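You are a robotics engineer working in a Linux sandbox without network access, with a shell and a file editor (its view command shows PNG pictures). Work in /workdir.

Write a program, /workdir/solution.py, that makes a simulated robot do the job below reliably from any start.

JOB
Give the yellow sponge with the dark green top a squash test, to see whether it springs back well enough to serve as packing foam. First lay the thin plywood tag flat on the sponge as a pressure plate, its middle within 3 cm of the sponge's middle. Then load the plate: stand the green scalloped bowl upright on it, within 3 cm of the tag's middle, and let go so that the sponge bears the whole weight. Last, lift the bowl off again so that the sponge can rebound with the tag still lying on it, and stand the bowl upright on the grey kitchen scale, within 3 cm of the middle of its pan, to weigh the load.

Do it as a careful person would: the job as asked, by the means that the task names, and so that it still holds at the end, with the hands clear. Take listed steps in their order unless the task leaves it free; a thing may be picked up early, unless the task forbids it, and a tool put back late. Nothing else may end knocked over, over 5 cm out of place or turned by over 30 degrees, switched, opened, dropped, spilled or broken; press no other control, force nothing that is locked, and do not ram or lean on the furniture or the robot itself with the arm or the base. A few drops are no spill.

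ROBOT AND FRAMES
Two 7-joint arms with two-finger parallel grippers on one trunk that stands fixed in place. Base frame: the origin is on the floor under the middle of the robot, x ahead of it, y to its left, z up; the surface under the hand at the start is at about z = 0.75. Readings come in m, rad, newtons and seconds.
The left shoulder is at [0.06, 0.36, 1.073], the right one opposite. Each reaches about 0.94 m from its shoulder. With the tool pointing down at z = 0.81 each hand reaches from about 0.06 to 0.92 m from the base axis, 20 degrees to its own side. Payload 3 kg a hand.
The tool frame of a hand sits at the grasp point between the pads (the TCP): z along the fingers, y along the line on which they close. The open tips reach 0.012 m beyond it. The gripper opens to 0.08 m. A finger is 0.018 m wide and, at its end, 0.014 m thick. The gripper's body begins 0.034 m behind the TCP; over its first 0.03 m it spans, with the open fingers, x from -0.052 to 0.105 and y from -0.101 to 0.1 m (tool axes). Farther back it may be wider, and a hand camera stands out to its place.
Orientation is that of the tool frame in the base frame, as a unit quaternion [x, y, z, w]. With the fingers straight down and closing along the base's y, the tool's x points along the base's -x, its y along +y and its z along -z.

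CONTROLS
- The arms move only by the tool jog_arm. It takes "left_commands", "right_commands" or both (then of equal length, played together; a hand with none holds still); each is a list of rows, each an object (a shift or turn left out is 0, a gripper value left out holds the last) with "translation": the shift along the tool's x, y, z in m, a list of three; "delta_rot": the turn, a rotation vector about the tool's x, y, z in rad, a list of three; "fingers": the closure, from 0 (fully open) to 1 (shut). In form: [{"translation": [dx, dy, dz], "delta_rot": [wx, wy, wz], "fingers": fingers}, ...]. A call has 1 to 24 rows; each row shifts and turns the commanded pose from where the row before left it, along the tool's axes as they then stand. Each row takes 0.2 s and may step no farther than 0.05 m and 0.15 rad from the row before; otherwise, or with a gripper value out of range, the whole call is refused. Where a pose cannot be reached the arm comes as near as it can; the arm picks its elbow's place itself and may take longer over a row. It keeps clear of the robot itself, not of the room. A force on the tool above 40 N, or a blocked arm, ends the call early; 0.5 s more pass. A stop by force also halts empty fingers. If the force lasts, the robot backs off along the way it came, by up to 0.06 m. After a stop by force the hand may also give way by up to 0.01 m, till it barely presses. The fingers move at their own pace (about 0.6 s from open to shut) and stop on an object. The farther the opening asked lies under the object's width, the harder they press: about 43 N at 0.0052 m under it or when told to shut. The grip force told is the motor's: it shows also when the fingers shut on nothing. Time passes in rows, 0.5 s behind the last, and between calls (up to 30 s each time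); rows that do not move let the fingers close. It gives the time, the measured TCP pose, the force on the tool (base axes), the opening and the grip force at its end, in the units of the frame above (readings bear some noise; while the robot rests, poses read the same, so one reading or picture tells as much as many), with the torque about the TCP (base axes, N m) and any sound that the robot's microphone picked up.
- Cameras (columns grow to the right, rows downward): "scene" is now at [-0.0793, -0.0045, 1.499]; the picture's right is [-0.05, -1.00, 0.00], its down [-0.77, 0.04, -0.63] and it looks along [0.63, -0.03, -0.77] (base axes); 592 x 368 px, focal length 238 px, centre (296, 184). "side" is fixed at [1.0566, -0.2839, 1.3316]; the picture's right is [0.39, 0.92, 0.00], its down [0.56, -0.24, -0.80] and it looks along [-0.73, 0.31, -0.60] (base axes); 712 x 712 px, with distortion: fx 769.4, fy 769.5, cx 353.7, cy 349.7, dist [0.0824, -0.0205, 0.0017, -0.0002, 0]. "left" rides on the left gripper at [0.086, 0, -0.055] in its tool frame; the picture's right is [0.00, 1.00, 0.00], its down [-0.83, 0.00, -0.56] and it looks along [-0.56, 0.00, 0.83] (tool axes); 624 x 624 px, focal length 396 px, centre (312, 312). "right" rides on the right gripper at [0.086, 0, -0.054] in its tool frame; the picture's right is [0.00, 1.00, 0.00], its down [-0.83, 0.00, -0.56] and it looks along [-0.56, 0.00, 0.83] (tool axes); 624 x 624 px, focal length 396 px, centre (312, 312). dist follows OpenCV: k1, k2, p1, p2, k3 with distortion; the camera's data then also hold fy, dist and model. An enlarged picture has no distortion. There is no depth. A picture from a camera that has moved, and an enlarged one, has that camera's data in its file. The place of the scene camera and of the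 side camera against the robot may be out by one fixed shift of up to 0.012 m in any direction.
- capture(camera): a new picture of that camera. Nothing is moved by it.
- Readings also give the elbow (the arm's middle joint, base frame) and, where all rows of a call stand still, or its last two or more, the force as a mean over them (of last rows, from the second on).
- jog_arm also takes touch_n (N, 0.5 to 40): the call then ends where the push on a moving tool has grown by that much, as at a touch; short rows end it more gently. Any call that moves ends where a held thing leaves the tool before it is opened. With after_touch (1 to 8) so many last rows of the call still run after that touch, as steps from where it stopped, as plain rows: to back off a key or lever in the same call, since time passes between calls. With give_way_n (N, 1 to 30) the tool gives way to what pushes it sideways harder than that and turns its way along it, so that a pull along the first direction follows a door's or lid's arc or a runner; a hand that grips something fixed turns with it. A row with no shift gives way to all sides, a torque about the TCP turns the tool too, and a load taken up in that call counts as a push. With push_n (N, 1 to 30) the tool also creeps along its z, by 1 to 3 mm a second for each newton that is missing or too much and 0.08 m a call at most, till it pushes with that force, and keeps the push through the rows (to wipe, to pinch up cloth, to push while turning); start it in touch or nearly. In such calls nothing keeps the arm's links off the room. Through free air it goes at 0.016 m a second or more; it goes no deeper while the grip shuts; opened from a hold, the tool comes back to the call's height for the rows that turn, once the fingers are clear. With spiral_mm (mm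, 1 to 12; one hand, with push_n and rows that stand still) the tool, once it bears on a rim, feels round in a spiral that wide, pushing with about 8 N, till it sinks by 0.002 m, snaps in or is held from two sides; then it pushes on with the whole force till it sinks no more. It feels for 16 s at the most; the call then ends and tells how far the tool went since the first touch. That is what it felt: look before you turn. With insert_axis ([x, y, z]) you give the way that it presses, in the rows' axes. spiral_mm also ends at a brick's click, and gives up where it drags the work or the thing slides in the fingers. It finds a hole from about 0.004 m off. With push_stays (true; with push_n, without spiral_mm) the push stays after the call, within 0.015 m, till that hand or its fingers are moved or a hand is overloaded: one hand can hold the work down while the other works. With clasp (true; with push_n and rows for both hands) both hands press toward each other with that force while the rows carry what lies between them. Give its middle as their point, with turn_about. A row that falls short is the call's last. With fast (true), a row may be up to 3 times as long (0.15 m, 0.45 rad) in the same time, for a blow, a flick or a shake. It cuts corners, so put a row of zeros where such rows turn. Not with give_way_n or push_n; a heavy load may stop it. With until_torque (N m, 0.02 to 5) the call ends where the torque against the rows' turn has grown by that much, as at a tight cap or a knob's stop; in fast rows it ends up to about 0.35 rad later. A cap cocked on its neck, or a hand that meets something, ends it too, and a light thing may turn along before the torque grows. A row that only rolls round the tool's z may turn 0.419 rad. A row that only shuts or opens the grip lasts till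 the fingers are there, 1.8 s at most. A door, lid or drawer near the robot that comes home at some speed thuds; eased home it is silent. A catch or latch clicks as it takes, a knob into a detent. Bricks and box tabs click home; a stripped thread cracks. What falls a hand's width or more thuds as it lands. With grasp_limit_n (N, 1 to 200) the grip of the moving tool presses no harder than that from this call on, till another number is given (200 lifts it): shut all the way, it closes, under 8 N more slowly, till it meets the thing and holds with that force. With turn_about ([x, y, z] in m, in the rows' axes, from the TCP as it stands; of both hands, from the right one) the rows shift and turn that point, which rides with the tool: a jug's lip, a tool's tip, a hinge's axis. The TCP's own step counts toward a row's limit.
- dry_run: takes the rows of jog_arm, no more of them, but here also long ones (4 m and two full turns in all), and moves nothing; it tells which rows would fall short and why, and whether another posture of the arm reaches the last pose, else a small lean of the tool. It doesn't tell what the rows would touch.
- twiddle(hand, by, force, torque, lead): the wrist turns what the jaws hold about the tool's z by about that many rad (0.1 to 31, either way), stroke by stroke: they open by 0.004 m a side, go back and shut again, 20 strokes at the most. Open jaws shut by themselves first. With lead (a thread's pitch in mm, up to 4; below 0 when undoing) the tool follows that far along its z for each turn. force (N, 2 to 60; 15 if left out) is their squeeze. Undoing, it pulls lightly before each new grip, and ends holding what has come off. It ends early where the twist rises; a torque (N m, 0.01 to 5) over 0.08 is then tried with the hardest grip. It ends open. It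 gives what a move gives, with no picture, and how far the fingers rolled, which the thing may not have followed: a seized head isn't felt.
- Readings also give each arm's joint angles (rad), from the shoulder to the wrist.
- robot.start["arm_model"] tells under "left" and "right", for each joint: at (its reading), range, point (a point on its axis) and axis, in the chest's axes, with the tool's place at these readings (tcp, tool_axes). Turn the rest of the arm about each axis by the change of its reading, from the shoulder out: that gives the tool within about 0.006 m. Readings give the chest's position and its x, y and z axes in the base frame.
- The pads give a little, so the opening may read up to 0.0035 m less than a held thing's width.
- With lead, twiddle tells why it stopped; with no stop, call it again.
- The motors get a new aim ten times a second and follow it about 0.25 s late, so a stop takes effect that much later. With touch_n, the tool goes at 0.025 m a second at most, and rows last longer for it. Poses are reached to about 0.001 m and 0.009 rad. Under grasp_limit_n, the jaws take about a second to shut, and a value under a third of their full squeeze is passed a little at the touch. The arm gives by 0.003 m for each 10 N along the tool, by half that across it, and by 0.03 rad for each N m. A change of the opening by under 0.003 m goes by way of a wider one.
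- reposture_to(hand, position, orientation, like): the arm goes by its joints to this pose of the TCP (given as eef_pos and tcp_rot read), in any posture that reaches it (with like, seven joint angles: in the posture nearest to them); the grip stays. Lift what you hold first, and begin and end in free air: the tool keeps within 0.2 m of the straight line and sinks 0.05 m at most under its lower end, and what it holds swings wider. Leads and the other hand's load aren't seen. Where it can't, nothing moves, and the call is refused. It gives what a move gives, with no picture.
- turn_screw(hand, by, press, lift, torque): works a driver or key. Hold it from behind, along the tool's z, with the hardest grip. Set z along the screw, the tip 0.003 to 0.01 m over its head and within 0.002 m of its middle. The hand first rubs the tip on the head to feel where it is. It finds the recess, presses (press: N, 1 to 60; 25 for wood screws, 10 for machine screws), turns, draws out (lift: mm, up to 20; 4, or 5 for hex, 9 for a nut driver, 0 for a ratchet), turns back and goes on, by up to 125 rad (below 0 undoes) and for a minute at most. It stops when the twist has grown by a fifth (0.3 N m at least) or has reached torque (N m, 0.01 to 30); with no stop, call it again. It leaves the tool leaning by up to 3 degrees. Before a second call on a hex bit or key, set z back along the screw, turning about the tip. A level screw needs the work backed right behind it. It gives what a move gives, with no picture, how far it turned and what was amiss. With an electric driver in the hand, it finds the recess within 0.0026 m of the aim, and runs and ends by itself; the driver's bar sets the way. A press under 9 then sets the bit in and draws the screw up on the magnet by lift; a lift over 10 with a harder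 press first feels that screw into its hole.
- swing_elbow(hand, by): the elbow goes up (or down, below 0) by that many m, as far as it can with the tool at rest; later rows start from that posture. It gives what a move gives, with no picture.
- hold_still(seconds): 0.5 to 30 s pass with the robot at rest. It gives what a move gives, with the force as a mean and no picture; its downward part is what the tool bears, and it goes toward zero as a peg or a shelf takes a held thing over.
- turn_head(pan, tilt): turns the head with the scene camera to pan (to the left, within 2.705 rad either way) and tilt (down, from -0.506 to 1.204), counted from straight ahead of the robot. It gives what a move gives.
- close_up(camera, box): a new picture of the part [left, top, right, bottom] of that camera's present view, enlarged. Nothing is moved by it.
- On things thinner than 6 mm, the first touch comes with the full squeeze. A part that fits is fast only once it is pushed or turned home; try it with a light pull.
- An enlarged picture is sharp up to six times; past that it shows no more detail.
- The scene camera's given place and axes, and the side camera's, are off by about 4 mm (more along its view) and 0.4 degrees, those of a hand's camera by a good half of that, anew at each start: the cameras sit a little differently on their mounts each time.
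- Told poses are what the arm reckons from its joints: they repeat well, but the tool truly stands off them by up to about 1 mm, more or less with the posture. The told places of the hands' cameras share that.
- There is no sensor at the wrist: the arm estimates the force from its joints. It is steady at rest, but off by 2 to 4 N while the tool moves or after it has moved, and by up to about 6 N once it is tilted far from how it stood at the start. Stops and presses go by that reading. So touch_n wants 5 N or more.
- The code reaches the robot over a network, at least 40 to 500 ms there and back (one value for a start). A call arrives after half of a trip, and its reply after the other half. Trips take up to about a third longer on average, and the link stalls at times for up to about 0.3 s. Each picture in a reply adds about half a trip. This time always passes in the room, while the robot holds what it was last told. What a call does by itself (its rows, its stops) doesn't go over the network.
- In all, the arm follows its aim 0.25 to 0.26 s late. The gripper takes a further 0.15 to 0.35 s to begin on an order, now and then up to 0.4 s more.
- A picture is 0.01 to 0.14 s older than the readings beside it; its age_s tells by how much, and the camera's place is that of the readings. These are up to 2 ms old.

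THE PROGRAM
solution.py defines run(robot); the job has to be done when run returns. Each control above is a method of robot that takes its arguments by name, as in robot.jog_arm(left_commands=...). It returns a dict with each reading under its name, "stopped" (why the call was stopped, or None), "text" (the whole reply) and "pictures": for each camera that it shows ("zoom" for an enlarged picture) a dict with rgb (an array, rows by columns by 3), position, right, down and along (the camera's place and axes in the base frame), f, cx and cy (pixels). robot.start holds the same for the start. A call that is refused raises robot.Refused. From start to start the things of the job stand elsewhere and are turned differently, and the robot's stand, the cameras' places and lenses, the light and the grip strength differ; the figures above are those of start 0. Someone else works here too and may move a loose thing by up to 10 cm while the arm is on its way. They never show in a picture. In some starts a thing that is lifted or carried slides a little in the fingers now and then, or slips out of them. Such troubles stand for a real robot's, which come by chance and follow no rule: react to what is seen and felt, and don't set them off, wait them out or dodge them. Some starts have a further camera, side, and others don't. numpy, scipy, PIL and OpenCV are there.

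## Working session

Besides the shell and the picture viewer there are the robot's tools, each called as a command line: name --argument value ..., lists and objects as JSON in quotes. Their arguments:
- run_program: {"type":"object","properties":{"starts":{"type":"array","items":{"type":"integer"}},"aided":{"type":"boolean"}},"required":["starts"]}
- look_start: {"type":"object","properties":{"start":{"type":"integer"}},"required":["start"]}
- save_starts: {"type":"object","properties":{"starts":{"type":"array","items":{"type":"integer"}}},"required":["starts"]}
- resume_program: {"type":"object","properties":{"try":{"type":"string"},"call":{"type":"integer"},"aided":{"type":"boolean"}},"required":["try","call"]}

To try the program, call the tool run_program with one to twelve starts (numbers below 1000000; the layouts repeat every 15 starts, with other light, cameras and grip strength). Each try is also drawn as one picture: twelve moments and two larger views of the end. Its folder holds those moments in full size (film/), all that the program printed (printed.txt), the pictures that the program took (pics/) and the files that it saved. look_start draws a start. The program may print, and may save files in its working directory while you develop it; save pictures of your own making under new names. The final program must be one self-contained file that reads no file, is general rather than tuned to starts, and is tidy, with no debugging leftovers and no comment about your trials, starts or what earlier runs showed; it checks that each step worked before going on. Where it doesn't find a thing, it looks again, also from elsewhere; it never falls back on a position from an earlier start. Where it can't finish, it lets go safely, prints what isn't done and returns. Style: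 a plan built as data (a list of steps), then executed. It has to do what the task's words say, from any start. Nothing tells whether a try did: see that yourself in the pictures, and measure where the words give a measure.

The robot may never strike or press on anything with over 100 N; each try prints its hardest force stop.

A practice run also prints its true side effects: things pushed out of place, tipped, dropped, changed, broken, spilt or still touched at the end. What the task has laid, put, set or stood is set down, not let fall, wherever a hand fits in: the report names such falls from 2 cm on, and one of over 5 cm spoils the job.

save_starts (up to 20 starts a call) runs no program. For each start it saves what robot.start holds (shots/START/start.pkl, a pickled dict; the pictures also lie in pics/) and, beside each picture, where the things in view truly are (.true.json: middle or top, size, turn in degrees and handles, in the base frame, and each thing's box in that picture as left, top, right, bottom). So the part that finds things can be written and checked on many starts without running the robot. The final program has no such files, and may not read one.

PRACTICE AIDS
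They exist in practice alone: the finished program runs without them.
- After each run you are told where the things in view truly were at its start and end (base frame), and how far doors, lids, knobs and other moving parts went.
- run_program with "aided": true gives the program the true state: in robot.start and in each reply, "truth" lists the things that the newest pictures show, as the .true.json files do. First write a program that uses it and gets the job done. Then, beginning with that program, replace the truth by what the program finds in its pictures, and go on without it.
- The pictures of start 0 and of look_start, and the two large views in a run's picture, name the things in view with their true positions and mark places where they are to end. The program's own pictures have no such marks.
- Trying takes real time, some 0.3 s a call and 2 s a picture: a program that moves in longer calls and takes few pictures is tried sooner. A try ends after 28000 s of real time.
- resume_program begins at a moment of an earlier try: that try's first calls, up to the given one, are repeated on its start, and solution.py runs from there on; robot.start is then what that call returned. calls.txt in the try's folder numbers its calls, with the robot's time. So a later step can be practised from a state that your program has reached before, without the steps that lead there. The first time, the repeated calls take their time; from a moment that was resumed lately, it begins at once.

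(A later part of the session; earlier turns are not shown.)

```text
truly, at the start (base frame, m): plywood gift tag middle [0.347, 0.015, 0.751], turned 90.0 degrees; sponge middle [0.393, -0.148, 0.766]; green scalloped bowl middle [0.553, 0.218, 0.775], turned 5.0 degrees; kitchen scale pan top [0.618, -0.15, 0.768], turned -90.0 degrees; measuring jug middle [0.65, -0.39, 0.822], turned -70.0 degrees; kitchen scale tare button middle [0.514, -0.205, 0.769], slid to -0.0 (shut 0.0, open 0.002); kitchen scale middle [0.6, -0.15, 0.759], turned -90.0 degrees; glue remover spray trigger middle [0.344, -0.33, 0.93], turned to -0.0 degrees (shut 0.0, open 20.0); glue remover spray middle [0.37, -0.315, 0.862], turned 30.0 degrees; green bead strand middle [0.746, -0.182, 0.758]; green bead strand middle [0.757, -0.199, 0.756]; pink bead strand middle [0.573, 0.332, 0.759]; peach bead strand middle [0.756, -0.102, 0.759]; ash gem box middle [0.661, 0.41, 0.769], turned 91.0 degrees; peach bead strand middle [0.758, -0.091, 0.757]; peach bead strand middle [0.763, -0.085, 0.757]
truly, at the end (base frame, m): plywood gift tag middle [0.394, -0.147, 0.784], turned 132.0 degrees; sponge middle [0.393, -0.148, 0.766]; green scalloped bowl middle [0.619, -0.149, 0.793], turned -27.0 degrees; kitchen scale pan top [0.618, -0.15, 0.768], turned -90.0 degrees; toggles drawer middle [0.389, -0.449, 0.884], slid to 0.0 (shut 0.0, open 0.11); glue remover spray trigger middle [0.344, -0.33, 0.93], turned to -0.0 degrees (shut 0.0, open 20.0); steel hoops drawer middle [0.389, -0.556, 0.884], slid to 0.0 (shut 0.0, open 0.11); jewellery box lid middle [0.405, 0.41, 0.806], turned to -0.0 degrees (shut 0.0, open 100.0); glue remover spray middle [0.37, -0.315, 0.862], turned 30.0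 degrees; star charms drawer middle [0.389, -0.664, 0.884], slid to 0.0 (shut 0.0, open 0.11); findings chest middle [0.385, -0.61, 0.837], turned 90.0 degrees; repairs drawer middle [0.389, -0.449, 0.772], slid to 0.0 (shut 0.0, open 0.11); measuring jug middle [0.65, -0.39, 0.822], turned -70.0 degrees; walnut jewellery box middle [0.405, 0.41, 0.775], turned 90.0 degrees; blue bead strand middle [0.581, 0.477, 0.76]; pink bead strand middle [0.573, 0.332, 0.759]
truly, parts that move: kitchen scale tare button slides from 0 (shut) to 2 (open) mm: -0 at the start, -0 to -0 on the way, -0 at the end; glue remover spray trigger turns from 0 (shut) to 20 (open) degrees: -0 at the start, -0 to -0 on the way, -0 at the end; jewellery box lid turns from 0 (shut) to 100 (open) degrees: -0 at the start, -0 to -0 on the way, -0 at the end; repairs drawer slides from 0 (shut) to 110 (open) mm: 0 at the start, 0 to 0 on the way, 0 at the end; wood beads drawer slides from 0 (shut) to 110 (open) mm: 0 at the start, 0 to 0 on the way, 0 at the end; brass wire drawer slides from 0 (shut) to 110 (open) mm: 0 at the start, 0 to 0 on the way, 0 at the end; tags drawer slides from 0 (shut) to 110 (open) mm: 0 at the start, 0 to 0 on the way, 0 at the end; toggles drawer slides from 0 (shut) to 110 (open) mm: 0 at the start, 0 to 0 on the way, 0 at the end
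done: find the four things
setback: the tag has moved
setback: the tag slipped out of the fingers
setback: stopped in row 1 (left hand): the held thing left the tool; the commanded pose is now the measured one
done: lay the tag on the sponge
done: stand the bowl on the tag
done: let the sponge bear the bowl
done: stand the bowl on the scale
done: see that the tag still lies on the sponge
done: take the hands clear

start 10615: the program ran to its end; ended at 110 s after 72 calls; force stops 0; side effects: none; picture: runs/028_start10615/film.png
truly, at the start (base frame, m): plywood gift tag middle [0.488, 0.076, 0.751], turned 90.0 degrees; sponge middle [0.466, -0.088, 0.766]; green scalloped bowl middle [0.665, 0.195, 0.775], turned 119.0 degrees; kitchen scale pan top [0.668, -0.1, 0.768], turned -90.0 degrees; glue remover spray trigger middle [0.393, -0.28, 0.93], turned to -0.0 degrees (shut 0.0, open 20.0); glue remover spray middle [0.42, -0.265, 0.862], turned 30.0 degrees; beaded wire bangle middle [0.48, 0.29, 0.753], turned 90.0 degrees; jewellery box lid middle [0.455, 0.46, 0.806], turned to -0.0 degrees (shut 0.0, open 100.0); pink bead strand middle [0.623, 0.382, 0.759]; kitchen scale tare button middle [0.564, -0.155, 0.769], slid to -0.0 (shut 0.0, open 0.002); walnut jewellery box middle [0.455, 0.46, 0.775], turned 90.0 degrees; toggles drawer middle [0.439, -0.399, 0.884], slid to 0.0 (shut 0.0, open 0.11); ash gem box middle [0.711, 0.46, 0.769], turned 91.0 degrees; kitchen scale middle [0.65, -0.1, 0.759], turned -90.0 degrees; blue bead strand middle [0.631, 0.527, 0.76]; wood beads drawer middle [0.439, -0.399, 0.828], slid to 0.0 (shut 0.0, open 0.11)
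truly, at the end (base frame, m): plywood gift tag middle [0.467, -0.089, 0.784], turned 22.0 degrees; sponge middle [0.466, -0.088, 0.766]; green scalloped bowl middle [0.671, -0.102, 0.793], turned 120.0 degrees; kitchen scale pan top [0.668, -0.1, 0.768], turned -90.0 degrees; toggles drawer middle [0.439, -0.399, 0.884], slid to 0.0 (shut 0.0, open 0.11); steel hoops drawer middle [0.439, -0.506, 0.884], slid to 0.0 (shut 0.0, open 0.11); glue remover spray trigger middle [0.393, -0.28, 0.93], turned to -0.0 degrees (shut 0.0, open 20.0); star charms drawer middle [0.439, -0.614, 0.884], slid to 0.0 (shut 0.0, open 0.11); wood beads drawer middle [0.439, -0.399, 0.828], slid to 0.0 (shut 0.0, open 0.11); brass wire drawer middle [0.439, -0.506, 0.828], slid to 0.0 (shut 0.0, open 0.11); findings chest middle [0.435, -0.56, 0.837], turned 90.0 degrees; jewellery box lid middle [0.455, 0.46, 0.806], turned to -0.0 degrees (shut 0.0, open 100.0); glue remover spray middle [0.42, -0.265, 0.862], turned 30.0 degrees; waxed cord drawer middle [0.439, -0.614, 0.828], slid to 0.0 (shut 0.0, open 0.11); repairs drawer middle [0.439, -0.399, 0.772], slid to 0.0 (shut 0.0, open 0.11); tags drawer middle [0.439, -0.506, 0.772], slid to 0.0 (shut 0.0, open 0.11)
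truly, parts that move: glue remover spray trigger turns from 0 (shut) to 20 (open) degrees: -0 at the start, -0 to -0 on the way, -0 at the end; jewellery box lid turns from 0 (shut) to 100 (open) degrees: -0 at the start, -0 to -0 on the way, -0 at the end; kitchen scale tare button slides from 0 (shut) to 2 (open) mm: -0 at the start, -0 to -0 on the way, -0 at the end; toggles drawer slides from 0 (shut) to 110 (open) mm: 0 at the start, 0 to 0 on the way, 0 at the end; wood beads drawer slides from 0 (shut) to 110 (open) mm: 0 at the start, 0 to 0 on the way, 0 at the end; repairs drawer slides from 0 (shut) to 110 (open) mm: 0 at the start, 0 to 0 on the way, 0 at the end; steel hoops drawer slides from 0 (shut) to 110 (open) mm: 0 at the start, 0 to 0 on the way, 0 at the end; star charms drawer slides from 0 (shut) to 110 (open) mm: 0 at the start, 0 to 0 on the way, 0 at the end
done: find the four things
done: lay the tag on the sponge
setback: the bowl has moved
done: stand the bowl on the tag
done: let the sponge bear the bowl
done: stand the bowl on the scale
done: see that the tag still lies on the sponge
done: take the hands clear

start 10676: the program ran to its end; ended at 119 s after 86 calls; force stops 0; side effects: none; picture: runs/028_start10676/film.png
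truly, at the start (base frame, m): plywood gift tag middle [0.336, 0.13, 0.751], turned 90.0 degrees; sponge middle [0.381, -0.14, 0.766]; green scalloped bowl middle [0.573, 0.135, 0.775], turned -78.0 degrees; kitchen scale pan top [0.618, -0.15, 0.768], turned -90.0 degrees; glue remover spray trigger middle [0.343, -0.33, 0.93], turned to -0.0 degrees (shut 0.0, open 20.0); measuring jug middle [0.65, -0.39, 0.822], turned -70.0 degrees; toggles drawer middle [0.389, -0.449, 0.884], slid to 0.0 (shut 0.0, open 0.11); glue remover spray middle [0.37, -0.315, 0.862], turned 30.0 degrees; kitchen scale tare button middle [0.514, -0.205, 0.769], slid to -0.0 (shut 0.0, open 0.002); wood beads drawer middle [0.389, -0.449, 0.828], slid to 0.0 (shut 0.0, open 0.11); pink bead strand middle [0.573, 0.332, 0.759]; kitchen scale middle [0.6, -0.15, 0.759], turned -90.0 degrees; beaded wire bangle middle [0.43, 0.24, 0.753], turned 90.0 degrees; jewellery box lid middle [0.405, 0.41, 0.806], turned to -0.0 degrees (shut 0.0, open 100.0); repairs drawer middle [0.389, -0.449, 0.772], slid to 0.0 (shut 0.0, open 0.11); brass wire drawer middle [0.389, -0.556, 0.828], slid to 0.0 (shut 0.0, open 0.11)
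truly, at the end (base frame, m): plywood gift tag middle [0.38, -0.139, 0.784], turned -169.0 degrees; sponge middle [0.381, -0.143, 0.766]; green scalloped bowl middle [0.618, -0.15, 0.793], turned -120.0 degrees; kitchen scale pan top [0.618, -0.15, 0.768], turned -90.0 degrees; glue remover spray trigger middle [0.343, -0.33, 0.93], turned to -0.0 degrees (shut 0.0, open 20.0); toggles drawer middle [0.389, -0.449, 0.884], slid to 0.0 (shut 0.0, open 0.11); steel hoops drawer middle [0.389, -0.556, 0.884], slid to 0.0 (shut 0.0, open 0.11); wood beads drawer middle [0.389, -0.449, 0.828], slid to 0.0 (shut 0.0, open 0.11); jewellery box lid middle [0.405, 0.41, 0.806], turned to -0.0 degrees (shut 0.0, open 100.0); brass wire drawer middle [0.389, -0.556, 0.828], slid to 0.0 (shut 0.0, open 0.11); glue remover spray middle [0.37, -0.315, 0.862], turned 30.0 degrees; star charms drawer middle [0.389, -0.664, 0.884], slid to 0.0 (shut 0.0, open 0.11); findings chest middle [0.385, -0.61, 0.837], turned 90.0 degrees; repairs drawer middle [0.389, -0.449, 0.772], slid to 0.0 (shut 0.0, open 0.11); measuring jug middle [0.65, -0.39, 0.822], turned -70.0 degrees; walnut jewellery box middle [0.405, 0.41, 0.775], turned 90.0 degrees
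truly, parts that move: glue remover spray trigger turns from 0 (shut) to 20 (open) degrees: -0 at the start, -0 to -0 on the way, -0 at the end; toggles drawer slides from 0 (shut) to 110 (open) mm: 0 at the start, 0 to 0 on the way, 0 at the end; kitchen scale tare button slides from 0 (shut) to 2 (open) mm: -0 at the start, -0 to -0 on the way, -0 at the end; wood beads drawer slides from 0 (shut) to 110 (open) mm: 0 at the start, 0 to 0 on the way, 0 at the end; jewellery box lid turns from 0 (shut) to 100 (open) degrees: -0 at the start, -0 to -0 on the way, -0 at the end; repairs drawer slides from 0 (shut) to 110 (open) mm: 0 at the start, 0 to 0 on the way, 0 at the end; brass wire drawer slides from 0 (shut) to 110 (open) mm: 0 at the start, 0 to 0 on the way, 0 at the end; tags drawer slides from 0 (shut) to 110 (open) mm: 0 at the start, 0 to 0 on the way, 0 at the end
done: find the four things
setback: the tag slipped out of the fingers
done: lay the tag on the sponge
setback: the bowl has moved
done: stand the bowl on the tag
done: let the sponge bear the bowl
done: stand the bowl on the scale
done: see that the tag still lies on the sponge
done: take the hands clear
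```

```bash
cd /workdir; ls; cmp core.py solution.py; wc -l src/*; ls runs/028_start10493 runs/028_start10493/pics | head -150; cat runs/028_start10493/printed.txt
```

```text
__pycache__
aside_solution.py
build.sh
core.py
cs.py
cs2.py
cs3.py
data.py
dev_solution.py
devlib.py
drop_solution.py
dropn.txt
drops.json
ev.py
lg.sh
lg2.sh
mont.py
pics
rect_view.py
reg.py
rough.py
runs
shots
slides.py
solution.py
solution_v3.py.txt
solution_v4.py.txt
spill_solution.py
src
src_v1
src_v2
src_v3
src_v4
src_v5
start0
summ.py
t3.py
t4.py
t5.py
t6.py
tip_solution.py
tips.json
tl.py
tv.py
v
v1.py
v2.py
vl.py
vz.py
wrap.py
   20 src/a_head.py
  372 src/b_vision.py
   93 src/c_room.py
  149 src/d_arm.py
  608 src/e_job.py
 1242 total
runs/028_start10493:
calls.txt
film
film.png
pics
printed.txt
solution.py

runs/028_start10493/pics:
000_left.json
000_left.png
000_right.json
000_right.png
000_scene.json
000_scene.png
000_side.json
000_side.png
005_scene.json
005_scene.png
006_zoom.json
006_zoom.png
010_left.json
010_left.png
013_left.json
013_left.png
026_left.json
026_left.png
030_left.json
030_left.png
040_left.json
040_left.png
044_left.json
044_left.png
058_left.json
058_left.png
062_left.json
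062_left.png
072_left.json
072_left.png
075_left.json
075_left.png
086_left.json
086_left.png
092_left.json
092_left.png
095_left.json
095_left.png
099_left.json
099_left.png
106_left.json
106_left.png
113_left.json
113_left.png
116_left.json
116_left.png
119_left.json
119_left.png
122_left.json
122_left.png
131_left.json
131_left.png
135_left.json
135_left.png
138_left.json
138_left.png
146_left.json
146_left.png
153_left.json
153_left.png
156_left.json
156_left.png
159_left.json
159_left.png
162_left.json
162_left.png
165_left.json
165_left.png
168_left.json
168_left.png
172_left.json
172_left.png
175_left.json
175_left.png
178_left.json
178_left.png
181_left.json
181_left.png
184_left.json
184_left.png
188_left.json
188_left.png
191_left.json
191_left.png
194_left.json
194_left.png
197_left.json
197_left.png
200_left.json
200_left.png
203_left.json
203_left.png
207_left.json
207_left.png
210_left.json
210_left.png
done: find the four things
setback: the fingers didn't get hold of the tag
setback: the tag slipped out of the fingers
done: lay the tag on the sponge
done: stand the bowl on the tag
done: let the sponge bear the bowl
setback: the bowl slipped out of the fingers
done: stand the bowl on the scale
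setback: there is no room to move the tag
setback: there is no room to move the tag
setback: there is no room to move the tag
setback: there is no room to move the tag
setback: there is no room to move the tag
setback: there is no room to move the tag
setback: there is no room to move the tag
setback: there is no room to move the tag
setback: there is no room to move the tag
setback: there is no room to move the tag
setback: there is no room to move the tag
setback: there is no room to move the tag
setback: there is no room to move the tag
setback: there is no room to move the tag
setback: there is no room to move the tag
setback: there is no room to move the tag
setback: there is no room to move the tag
not done: lay the tag on the sponge; stand the bowl on the tag; let the sponge bear the bowl; stand the bowl on the scale; see that the tag still lies on the sponge
```

```bash
cd /workdir; cat src/e_job.py
```

```text
# ---------------------------------------------------------------- the job

TRANSIT = TABLE + TALL + 0.03
HOVER = 0.13
NEAR = 0.05
TOLERANCE = 0.018
STRAY = 0.135
RESTS_ON = {SCALE: (), SPONGE: (), TAG: (SPONGE, SCALE), BOWL: (TAG, SPONGE, SCALE)}
BASES = {SCALE: (TABLE,), SPONGE: (TABLE,),
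         TAG: (TABLE, TABLE + SCALE.height, TABLE + SPONGE.height),
         BOWL: (TABLE, TABLE + SCALE.height, TABLE + SPONGE.height + TAG.height)}


@dataclass(frozen=True)
class Hold:
    """A way to hold a thing: the TCP's offset from it along the hand's heading, and the grip.

    Where the thing leans, the fingers go deeper by `sink`, as it leaves room under it, and the hand
    rolls less by up to `give`, as the closing fingers turn the thing that far.
    """
    offset: tuple
    roll: float
    opening: float
    force: float
    gaps: tuple
    sink: float = 0.0
    give: float = 0.0
    drawback: float = 0.0

    def aim(self, pose, yaw):
        """Where the tool has to be for the thing at this pose, which may lean."""
        lean = Rotation.from_rotvec(np.cross(UP, pose.axes[:, 2]) / np.sinc(pose.tilt / np.pi)).as_matrix()
        tool = Aim(Pose.level(0, 0, 0, yaw).place(self.offset), yaw, self.roll).pose
        aim = Aim.of(Pose(pose.at + lean @ tool.at, lean @ tool.axes), yaw).backed(-self.sink * pose.leans)
        limit = max(abs(self.roll), abs(aim.roll) - self.give)
        return replace(aim, roll=np.clip(aim.roll, -limit, limit))

    def origin(self, aim):
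        """Where the held thing is when the tool is at this aim."""
        axes = aim.pose.axes @ Aim(aim.at, 0.0, self.roll).pose.axes.T
        return Pose(aim.at - axes @ self.offset, axes)

    def grips(self, gap):
        return self.gaps[0] < gap < self.gaps[1]


HOLDS = {
    TAG: [Hold((shift, 0, TIP + 0.0006), 0.0, opening, 25, (0.042, 0.051),
               sink=0.003, drawback=40 * abs(shift) + (opening < 0.07))
          for opening in (0.072, 0.06) for shift in (0, -0.012, 0.012, -0.024, 0.024)],
    BOWL: [Hold((0, side * 0.043, 0.043), side * 0.21, 0.036, 200, (0.0012, 0.012), sink=0.003, give=0.4)
           for side in (1, -1)],
}


@dataclass(frozen=True)
class Stance:
    """The hand at a thing's place: its aim, the room around it, and how awkward that is."""
    aim: Aim
    yaw: float
    room: float
    cost: float


@dataclass(frozen=True)
class Move:
    """How a thing is taken and put down."""
    model: Model
    hold: Hold
    take: Stance
    put: Stance


@dataclass(frozen=True)
class Stroke:
    """A level way of the fingertips, the shift that it gives the tag, and the headings for the hand."""
    start: np.ndarray
    way: np.ndarray
    shift: np.ndarray
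    yaws: np.ndarray


class Job:
    """The robot, what it knows of the things, and what it can do with them."""

    def __init__(self, robot):
        self.robot = robot
        self.readings = dict(robot.start)
        self.arms = [Arm(robot, self.readings, side) for side in ("left", "right")]
        self.places, self.sure_places = {}, {}
        self.clutter = np.zeros(GRID.shape[:2], np.float32)
        self.load = None
        self.touch_offset = 0.0
        self.failed_grips = 0

    # ------------------------------------------------------------ looking

    def beneath(self, model, at):
        """The things that this one would rest on at this place."""
        return [base for base, pose in self.places.items() if base in RESTS_ON[model]
                and (np.abs((at - pose.at) @ pose.axes)[:2] < base.body.max(0)[:2]).all()]

    def ground(self, model, at):
        return max([TABLE] + [self.places[base].at[2] + base.height for base in self.beneath(model, at)])

    def region(self, model):
        """Where the thing can be: near its last sure place, or else anywhere between the clutter."""
        if model in self.sure_places:
            return (np.linalg.norm(GRID - self.sure_places[model].at[:2], axis=2) < STRAY) & (self.clutter >= 0)
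        return np.abs(self.clutter) < TALL / 2

    def note(self, model, pose, sure=True):
        self.places[model] = pose
        if sure:
            self.sure_places[model] = pose

    def locate(self, view, model, wanted=True):
        """Looks for the thing in the view and notes its place; returns whether it was seen.

        A thing that isn't wanted is searched for only if its last place is in view.
        Far from that place, only a clear fit counts.
        """
        last, leeway = self.places.get(model), STRAY if wanted else 0.02
        view.boxes = {box: self.places[box] for box in (SPONGE, SCALE) if box in self.places}
        matches = view.find(model, BASES[model], self.region(model), last, wanted or view.shows(last.at))
        match = next((match for match in matches
                      if match.clear or last is None or apart(match.pose.at, last.at) < leeway), None)
        if match is None:
            return False
        fitted = match.pose
        distance = np.linalg.norm(fitted.at - view.eye)

        def misfit(pose):
            lowest = pose.place(model.body)[:, 2].min()
            unsupported = not leans and abs(self.ground(model, pose.at) - lowest) > 0.005
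            return abs(pose.at[2] - fitted.at[2]) + 0.08 * distance * unsupported

        leans = distance < 0.3 and match.in_view > 0.6 and fitted.leans
        rest = view.prop if leans else view.settle
        self.note(model, min((rest(model, fitted, base) for base in BASES[model]), key=misfit), match.clear)
        return True

    def allow_for_slide(self, view):
        """Corrects the hold where the bowl has slid down in the fingers and so shows more of its rim.

        The slide is rated a little low, so that the bowl meets its base before it is let go.
        """
        hold = self.load.hold
        meant = hold.origin(self.arm.aim)
        match = view.fit(BOWL, replace(meant, at=meant.at - 0.006 * UP), reach=0.008)
        slide = meant.at[2] - match.pose.at[2] - 0.003
        if match.good and match.in_view > 0.45 and slide > 0.002:
            self.load = replace(self.load, hold=replace(hold, offset=tuple(hold.offset + min(slide, 0.01) * UP)))

    def look(self, *wanted):
        """Looks with the hand camera; returns whether all the wanted things were seen."""
        view = View(self.robot.capture(camera=self.arm.side)["pictures"][self.arm.side])
        view.hide_fingers(self.arm.aim.pose, self.arm.gap)
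        hidden = []
        if self.load:
            held = self.load.model
            if held is BOWL:
                self.allow_for_slide(view)
            view.hide(self.load.hold.origin(self.arm.aim).place(held.body * [1.1, 1.05, 1] - 0.002 * UP), 4)
            hidden.append(held)
        if BOWL in self.places and BOWL not in hidden:
            hidden += self.beneath(BOWL, self.places[BOWL].at)
        seen = {model for model in RESTS_ON
                if (model in wanted or model in self.places and model not in hidden)
                and self.locate(view, model, model in wanted)}
        return seen.issuperset(wanted)

    def overview(self):
        """The table as the head sees it, with the arms out of the way."""
        self.clear_hands()
        self.readings.update(self.robot.turn_head(pan=0.0, tilt=0.9))
        picture = self.robot.capture(camera="scene")["pictures"]["scene"]
        corners = View(picture).pixels(np.array([[x, y, TABLE] for x in (0.22, 0.85) for y in (-0.45, 0.45)]))
        box = np.clip([corners.min(0), corners.max(0)], 0, picture["rgb"].shape[1::-1])
        zoom = self.robot.close_up(camera="scene", box=box.astype(int).ravel().tolist())
        return View(zoom["pictures"]["zoom"])

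    def search(self, *wanted):
        """Looks for the things with the head, and then with the hand from several places."""
        view = self.overview()
        missing = [model for model in wanted if not self.locate(view, model)]
        for x, y, yaw in ((0.50, 0.15, 0.0), (0.50, -0.12, -0.6), (0.38, 0.0, -1.6), (0.62, 0.05, -1.6)):
            if missing:
                self.travel(Aim(np.array([x, self.arm.sign * y, TRANSIT]), self.arm.sign * yaw, pitch=0.3), OPEN)
                missing = [model for model in missing if not self.look(model)]
        for model in missing:
            self.sure_places.pop(model, None)
        if missing:
            raise Setback("can't see the " + ", the ".join(model.name for model in missing))
        return view

    def survey(self, *things):
        self.clutter = clutter_heights(self.search(*things), self.places)

    def knows(self, *things):
        return all(model in self.places for model in things)

    def spot_on(self, base):
        """Where a thing's underside belongs on this base."""
        pose = self.places[base]
        return Pose.level(*pose.place([MIDDLE_TO_PAN if base is SCALE else 0, 0, base.height]), pose.yaw)

    def rests_on(self, model, base):
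        pose, spot = self.places[model], self.spot_on(base).at
        return not pose.leans and apart(pose.at, spot) < TOLERANCE and abs(pose.at[2] - spot[2]) < 0.008

    # ------------------------------------------------------------ choosing grips and ways

    def room_without(self, *models):
        return Room(self.clutter, {model: pose for model, pose in self.places.items() if model not in models})

    def room_for(self, model, pose):
        """The room around the thing at this pose; what lies wholly under it is not in the hand's way."""
        under = [other for other, place in self.places.items()
                 if max((place.place(other.body) - pose.at) @ pose.axes[:, 2]) < 0.006]
        return self.room_without(model, *under, *self.beneath(model, pose.at))

    def moves(self, arm, model, pose, spot):
        """The ways for this arm to take the thing at the pose and put it at the spot, the best first."""
        now = arm.aim
        room, room_at_spot = self.room_for(model, pose), self.room_for(model, spot)
        take_step, put_step = (np.pi / 12, np.pi / 12) if model.round else (np.pi, np.pi / 4)

        def stances(hold, space, place, step):
            hand = hand_points(hold.opening)
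            for yaw in arm.yaws(place.at, 0 if model.round else place.yaw, step):
                aim = hold.aim(place, yaw)
                free = min(space.around(aim.pose.place(hand)),
                           space.from_tall(aim.backed(HOVER).pose.place(hand)) + 0.01)
                cramped = 150 * max(0.0, 0.03 - free) + 20 * (free < 0.004)
                askew = 0 if model.round else abs(np.sin(yaw - place.yaw))
                yield Stance(aim, yaw, free, cramped + 1.5 * askew + arm.strain(aim))

        def cost(move):
            take, put = move.take, move.put
            effort = 0.5 * abs(put.yaw - take.yaw) + 0.3 * abs(take.yaw - now.yaw) + abs(take.aim.roll - now.roll)
            return take.cost + put.cost + move.hold.drawback + effort

        moves = [Move(model, hold, take, put) for hold in HOLDS[model] for take, put in
                 product(stances(hold, room, pose, take_step), stances(hold, room_at_spot, spot, put_step))]
        return sorted(sorted(moves, key=cost)[:20],
                      key=lambda move: cost(move) + 300 * room.squeeze(move.take.aim, move.put.aim))

    def choose(self, model, pose, spot):
        """The best way within reach; changes to the other arm where the present one has none."""
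        for arm in sorted(self.arms, key=lambda arm: arm is not self.arm):
            for move in self.moves(arm, model, pose, spot)[:8]:
                take, put = move.take.aim, move.put.aim
                if arm.reaches(take.backed(HOVER), take, put, put.backed(HOVER)):
                    if arm is not self.arm:
                        self.arm.park()
                        self.arm = arm
                    return move
        self.failed_grips += 1
        self.search(model)
        raise Setback(f"no arm reaches both the {model.name} and its place")

    def travel(self, goal, gap):
        """Takes the empty hand to a raised aim, over the top of the clutter where that is in the way."""
        here = self.arm.aim
        if here.is_near(goal):
            self.arm.move(goal, gap=gap)
        elif here.at[2] < TRANSIT - 0.01 and self.room_without().squeeze(here, goal) < 0.004:
            self.arm.move(here.at_height(max(here.at[2], goal.at[2])), goal, gap=gap)
        else:
            self.arm.move(here.at_height(max(here.at[2], TRANSIT)), goal.at_height(TRANSIT), goal, gap=gap)

    # ------------------------------------------------------------ getting the tag into the open

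    def tag_is_caught(self, spot):
        """Whether the tag lies on the table, or leans, with too little room for the hand."""
        pose = self.places[TAG]
        return ((pose.leans or pose.at[2] < TABLE + 0.005)
                and self.moves(self.arm, TAG, pose, spot)[0].take.room < 0.004 + 0.008 * self.failed_grips)

    def slides(self, pose):
        """Strokes that drag the flat tag under the fingertips."""
        at = np.r_[pose.at[:2], TABLE + TAG.height + TIP]
        for length, heading in product((0.025, 0.04, 0.06, 0.08), np.radians(np.arange(0, 360, 30))):
            shift = Pose.level(0, 0, 0, heading).place([length, 0, 0])
            yield Stroke(at, shift, shift, self.arm.yaws(at, pose.yaw, np.pi / 6))

    def pushes(self, pose):
        """Strokes that push the leaning tag along what it leans on, so that it comes off the end."""
        heading = np.arctan2(pose.axes[1, 2], pose.axes[0, 2])
        downhill, across, _ = Pose.level(0, 0, 0, heading).axes.T
        corners = pose.place(TAG.body)
        height = max(TABLE + 0.004, corners[:, 2].max() - 0.04) + TIP
        for length, way in product((0.05, 0.075, 0.1), (across, -across)):
            at = np.r_[(pose.at + 0.009 * downhill + (min((corners - pose.at) @ way) - 0.028) * way)[:2], height]
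            yield Stroke(at, (length + 0.014) * way, length * way, self.arm.yaws(at, heading, np.pi / 2))

    def best_stroke(self, strokes):
        """The stroke that takes the tag to the freest place, and the hand's aim at its start."""
        pose, room = self.places[TAG], self.room_without(TAG)
        hold, shut = HOLDS[TAG][0], hand_points(0.0)
        opened, options = hand_points(hold.opening), []
        for stroke in strokes:
            way = [Pose.level(*(pose.at + share * stroke.shift)[:2], TABLE, pose.yaw) for share in (0.5, 1)]
            if not room.over_table(way[-1].place(TAG.body)):
                continue
            for_tag = np.mean([min(0.012, room.around(step.place(TAG.body))) for step in way])
            for_grip = max(room.around(hold.aim(way[-1], yaw).pose.place(opened))
                           for yaw in self.arm.yaws(way[-1].at, pose.yaw, np.pi))
            for start in (Aim(stroke.start, yaw) for yaw in stroke.yaws):
                for_hand = min(room.around(start.shifted(share * stroke.way).pose.place(shut))
                               for share in (0, 0.5, 1))
                if pose.leans and for_hand < -0.001:
                    continue
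                merit = 3 * for_tag + min(for_grip, 0.025) + 2 * min(for_hand, 0.02)
                effort = (0.1 * np.linalg.norm(stroke.shift) + 0.008 * self.arm.strain(start)
                          + 0.001 * abs(start.yaw - self.arm.aim.yaw))
                options.append((merit - effort, stroke, start))
        if not options:
            self.failed_grips = 0
            raise Setback("there is no room to move the tag")
        return max(options, key=lambda option: option[0])[1:]

    def free_tag(self):
        """Moves the tag into the open with the shut fingertips."""
        before = self.places[TAG]
        stroke, start = self.best_stroke(self.pushes(before) if before.leans else self.slides(before))
        self.travel(start.raised(HOVER), 0.0)
        self.arm.move(start.raised(0.055))
        if before.leans:
            if not self.arm.feel(start, 0.004):
                self.arm.feel(start.shifted(stroke.way), 0.004)
        elif not self.look(TAG) or apart(self.places[TAG].at, before.at) > 0.012:
            raise Setback("the tag has moved")
        else:
            self.arm.move(start.raised(0.02))
            if not self.arm.land(start):
                raise Setback("the fingertips didn't meet the tag")
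            self.arm.jog(self.arm.rows([self.arm.aim.shifted(stroke.way)], 0.004, 0.1), push_n=7)
        self.note(TAG, Pose.level(*(before.at + stroke.shift)[:2], TABLE, before.yaw))
        self.failed_grips = 0
        self.draw_back()

    # ------------------------------------------------------------ taking and putting

    def vantages(self, move):
        """Aims to look for the thing from: over its place, lower down, and its other sides."""
        yield move.take.aim.backed(HOVER)
        yield move.take.aim.backed(NEAR + 0.02)
        place, room, hand = self.places[move.model].levelled(), self.room_without(), hand_points(OPEN)
        for yaw in self.arm.yaws(place.at, move.take.yaw + np.pi / 3, 2 * np.pi / 3):
            aim = move.hold.aim(place, yaw).backed(HOVER)
            if room.from_tall(aim.pose.place(hand)) > 0.015 and self.arm.reaches(aim):
                yield aim

    def sight(self, move):
        """Looks for the thing around its place, and then all over the table."""
        for aim in self.vantages(move):
            self.travel(aim, move.hold.opening)
            if self.look(move.model):
                return
        self.search(move.model)
        raise Setback(f"the {move.model.name} wasn't where it had been")

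    def approach(self, model, spot):
        """Brings the open hand over the thing, for a grip that was chosen from what is seen there."""
        pose, seen_from = self.places[model], []
        move = self.choose(model, pose if model is BOWL else pose.levelled(), spot)
        for _ in range(5):
            self.sight(move)
            seen_from.append(self.arm.aim)
            if model is TAG and self.tag_is_caught(spot):
                self.free_tag()
                seen_from.clear()
            move = self.choose(model, self.places[model], spot)
            hover = move.take.aim.backed(HOVER)
            if any(hover.is_near(aim) for aim in seen_from):
                if not hover.is_near(self.arm.aim):
                    self.travel(hover, move.hold.opening)
                return move
        raise Setback(f"the {model.name} offers no grip")

    def take(self, move):
        """Closes the fingers on the thing, once a look from close by agrees on its place."""
        model, hold, before = move.model, move.hold, self.places[move.model]
        self.arm.move(move.take.aim.backed(HOVER - 0.02), move.take.aim.backed(NEAR), gap=hold.opening)
        if not self.look(model) or np.linalg.norm(self.places[model].at - before.at) > 0.009:
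            raise Setback(f"the {model.name} has moved")
        pose = self.places[model]
        reach = self.reach_down if model is TAG and not pose.leans else self.reach_astride
        if reach(hold.aim(pose, move.take.yaw)):
            self.arm.set_gap(0.0, grasp_limit_n=hold.force)
        if not hold.grips(self.arm.gap):
            self.failed_grips += 1
            self.arm.set_gap(min(OPEN, max(hold.opening, self.arm.gap + 0.012)))
            raise Setback(f"the fingers didn't get hold of the {model.name}")
        self.load, self.failed_grips = move, 0

    def reach_down(self, grip):
        """Brings the fingertips just clear of what the tag lies on; returns whether they got there."""
        self.arm.move(grip.raised(0.018), step=0.02)
        on_table = self.places[TAG].at[2] < TABLE + 0.005
        if self.arm.land(grip) if on_table else self.arm.feel(grip.raised(0.004), 0.004):
            height = self.arm.aim.at[2] - grip.at[2]
            if height > 0.004:
                return False
            self.touch_offset = height
        spare = 0.0003 if on_table else max(0.0, 0.0012 - 0.0006 * self.failed_grips)
        self.arm.move(grip.raised(self.touch_offset + spare), step=0.002)
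        return True

    def reach_astride(self, grip):
        """Brings the fingers astride a rim or a leaning plate; returns whether they got there."""
        self.arm.move(grip.backed(0.028), step=0.02)
        return not self.arm.feel(grip, 0.004) or np.linalg.norm(self.arm.aim.at - grip.at) < 0.004

    def check_load(self):
        """Raises a setback, and notes where to look for the thing, if it has left the fingers."""
        model, hold = self.load.model, self.load.hold
        if not hold.grips(self.arm.gap) or "left the tool" in (self.readings["stopped"] or ""):
            below = hold.origin(self.arm.aim)
            self.note(model, Pose.level(*below.at[:2], self.ground(model, below.at), below.yaw))
            self.load = None
            raise Setback(f"the {model.name} slipped out of the fingers")

    def carry(self, aim):
        try:
            self.arm.move(aim, step=0.025)
        finally:
            self.check_load()

    def carry_to(self, goal):
        """Carries the load to a raised aim, a little above whatever lies on the way."""
        model, hold, here = self.load.model, self.load.hold, self.arm.aim
        shadow = np.vstack([hold.origin(aim).place(model.body) for aim in [here] + here.way_to(goal, 0.02, 0.3)])
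        lowest = hold.origin(here).place(model.body)[:, 2].min()
        height = here.at[2] + max(0.0, self.room_without(model).top_under(shadow) + 0.022 - lowest)
        if height > here.at[2] + 0.002:
            self.carry(here.at_height(height))
        self.carry(goal.at_height(max(height, goal.at[2])))
        if height > goal.at[2] + 0.005:
            self.carry(goal)

    def bring_over(self, base):
        """Carries the load over the base, till a look from there agrees on the base's place."""
        for height in (0.055 if self.load.model is TAG else 0.04, 0.10, 0.10):
            spot = self.spot_on(base)
            self.carry_to(self.load.hold.aim(spot, self.load.put.yaw).raised(height))
            if self.look(base) and apart(spot.at, self.spot_on(base).at) < 0.025:
                return
        self.set_aside()
        self.search(base)
        raise Setback(f"the {base.name} wasn't where it had been")

    def put(self, aim):
        """Lowers the load onto its base and lets go."""
        if self.load.model is TAG:
            self.carry(aim.raised(0.012))
            touched = self.arm.feel(aim.raised(self.touch_offset + 0.0015), 0.002)
            self.check_load()
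            if touched:
                self.carry(self.arm.aim.raised(0.002))
        else:
            self.carry(aim.raised(0.025))
            self.lower_bowl(aim)
        self.let_go(aim)

    def lower_bowl(self, aim):
        """Lowers the bowl till it stands. A soft base may give way without being felt."""
        last = np.inf
        for _ in range(4):
            far = self.arm.aim.at[2] > aim.at[2] + 0.009
            touched = far and self.arm.feel(aim.raised(0.007), 0.003) or self.arm.feel(aim.raised(-0.004), 0.0015)
            self.check_load()
            height = self.arm.aim.at[2] - aim.at[2]
            if not touched or height < 0.002 or last - height < 0.002:
                return
            last = height

    def let_go(self, aim):
        model, hold = self.load.model, self.load.hold
        self.arm.set_gap(0.06 if model is TAG else 0.032)
        self.note(model, hold.origin(aim))
        self.load = None
        self.draw_back()

    def draw_back(self):
        here = self.arm.aim
        distance = TABLE + HOVER + (0.07 if abs(here.roll) > 0.1 else 0.035) - here.at[2]
        if distance > 0.02:
            self.arm.move(here.backed(0.01), here.backed(0.03), here.backed(max(distance, 0.04)), step=0.025)

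    def set_aside(self):
        """Puts the load down on a free part of the table, where it leaves the hand room at the other things."""
        model, hold, taken = self.load.model, self.load.hold, self.load.take
        room, hand = self.room_without(model), hand_points(hold.opening)

        def merit(spot):
            aim = hold.aim(spot, taken.yaw)
            free = min(room.around(spot.place(model.body * [1, 1, 0])), room.around(aim.pose.place(hand)) + 0.02)
            away = min(apart(spot.at, pose.at) for other, pose in self.places.items() if other is not model)
            return (4 * min(free, 0.045) + 0.5 * min(away, 0.18) - 10 * room.squeeze(self.arm.aim, aim)
                    - 0.1 * apart(aim.at, taken.aim.at) - 0.01 * self.arm.strain(aim))

        spots = [Pose.level(*at, TABLE, taken.yaw) for at in GRID[::6, ::6].reshape(-1, 2)
                 if apart(at, taken.aim.at) < 0.35]
        spot = max(spots, key=lambda spot: (room.over_table(spot.place(1.5 * model.body)), merit(spot)))
        self.carry_to(hold.aim(spot, taken.yaw).raised(0.03))
        self.put(hold.aim(spot, taken.yaw))

    def set_down(self):
        """Lowers the load onto whatever is under it and lets go."""
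        self.arm.feel(self.arm.aim.at_height(TABLE + self.load.hold.offset[2] - 0.003), 0.003)
        self.let_go(self.arm.aim)

    # ------------------------------------------------------------ the actions of the plan

    def transfer(self, model, base):
        """Takes the thing, puts it on the middle of the base and looks at the outcome."""
        move = self.approach(model, self.spot_on(base))
        self.take(move)
        self.bring_over(base)
        if base is TAG and not self.rests_on(TAG, SPONGE):
            raise Setback("the tag has left the middle of the sponge")
        self.put(self.load.hold.aim(self.spot_on(base), move.put.yaw))
        if not self.look(model):
            self.search(model)

    def leave_loaded(self, model, base):
        """Keeps the hand off while the base bears the thing, then sees that it still stands."""
        self.readings.update(self.robot.hold_still(seconds=3))
        if not self.look(model):
            self.search(model)

    def inspect(self, model, base):
        """Looks at the thing and its base from above."""
        spot = self.spot_on(base)
        self.travel(self.moves(self.arm, model, spot, spot)[0].put.aim.backed(HOVER), OPEN)
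        if not self.look(base, model):
            self.search(base, model)

    def clear_hands(self):
        for arm in self.arms:
            arm.park()

    def hands_clear(self):
        return self.load is None and all(arm.aim.at[2] > TRANSIT for arm in self.arms)


# ---------------------------------------------------------------- the plan

@dataclass(frozen=True)
class Step:
    """An action and the check of its result, both on `things`. It builds on the steps in `needs`."""
    title: str
    action: Callable
    check: Callable
    things: tuple = ()
    needs: tuple = ()
    tries: int = 4


FIND = Step("find the four things", Job.survey, Job.knows, (SCALE, SPONGE, TAG, BOWL))
LAY = Step("lay the tag on the sponge", Job.transfer, Job.rests_on, (TAG, SPONGE), tries=20)
LOAD = Step("stand the bowl on the tag", Job.transfer, Job.rests_on, (BOWL, TAG), (LAY,), tries=14)
BEAR = Step("let the sponge bear the bowl", Job.leave_loaded, Job.rests_on, (BOWL, TAG), (LAY, LOAD))
WEIGH = Step("stand the bowl on the scale", Job.transfer, Job.rests_on, (BOWL, SCALE), tries=14)
INSPECT = Step("see that the tag still lies on the sponge", Job.inspect, Job.rests_on, (TAG, SPONGE), (LAY,))
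CLEAR = Step("take the hands clear", Job.clear_hands, Job.hands_clear)
PLAN = [FIND, LAY, LOAD, BEAR, WEIGH, INSPECT, CLEAR]


def attempt(job, action, *things):
    """Runs an action; returns whether it came to its end."""
    try:
        action(job, *things)
        return True
    except (Setback, job.robot.Refused) as reason:
        print("setback:", reason)
        return False


def recover(job):
    """Puts down what the hand still holds and draws the hand back."""
    for way in (Job.set_aside, Job.set_down):
        if job.load:
            attempt(job, way)
    attempt(job, Job.draw_back)


def run(robot):
    job, tries, index = Job(robot), Counter(), 0
    while index < len(PLAN) and tries[index] < PLAN[index].tries:
        step = PLAN[index]
        tries[index] += 1
        if attempt(job, step.action, *step.things) and step.check(job, *step.things):
            print("done:", step.title)
            index += 1
        else:
            recover(job)
            undone = [earlier for earlier in step.needs if not earlier.check(job, *earlier.things)]
            index = PLAN.index(undone[0]) if undone else index
    if index < len(PLAN):
        attempt(job, Job.clear_hands)
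        print("not done:", "; ".join(step.title for step in PLAN[index:]
                                     if step is not CLEAR or not job.hands_clear()))
```

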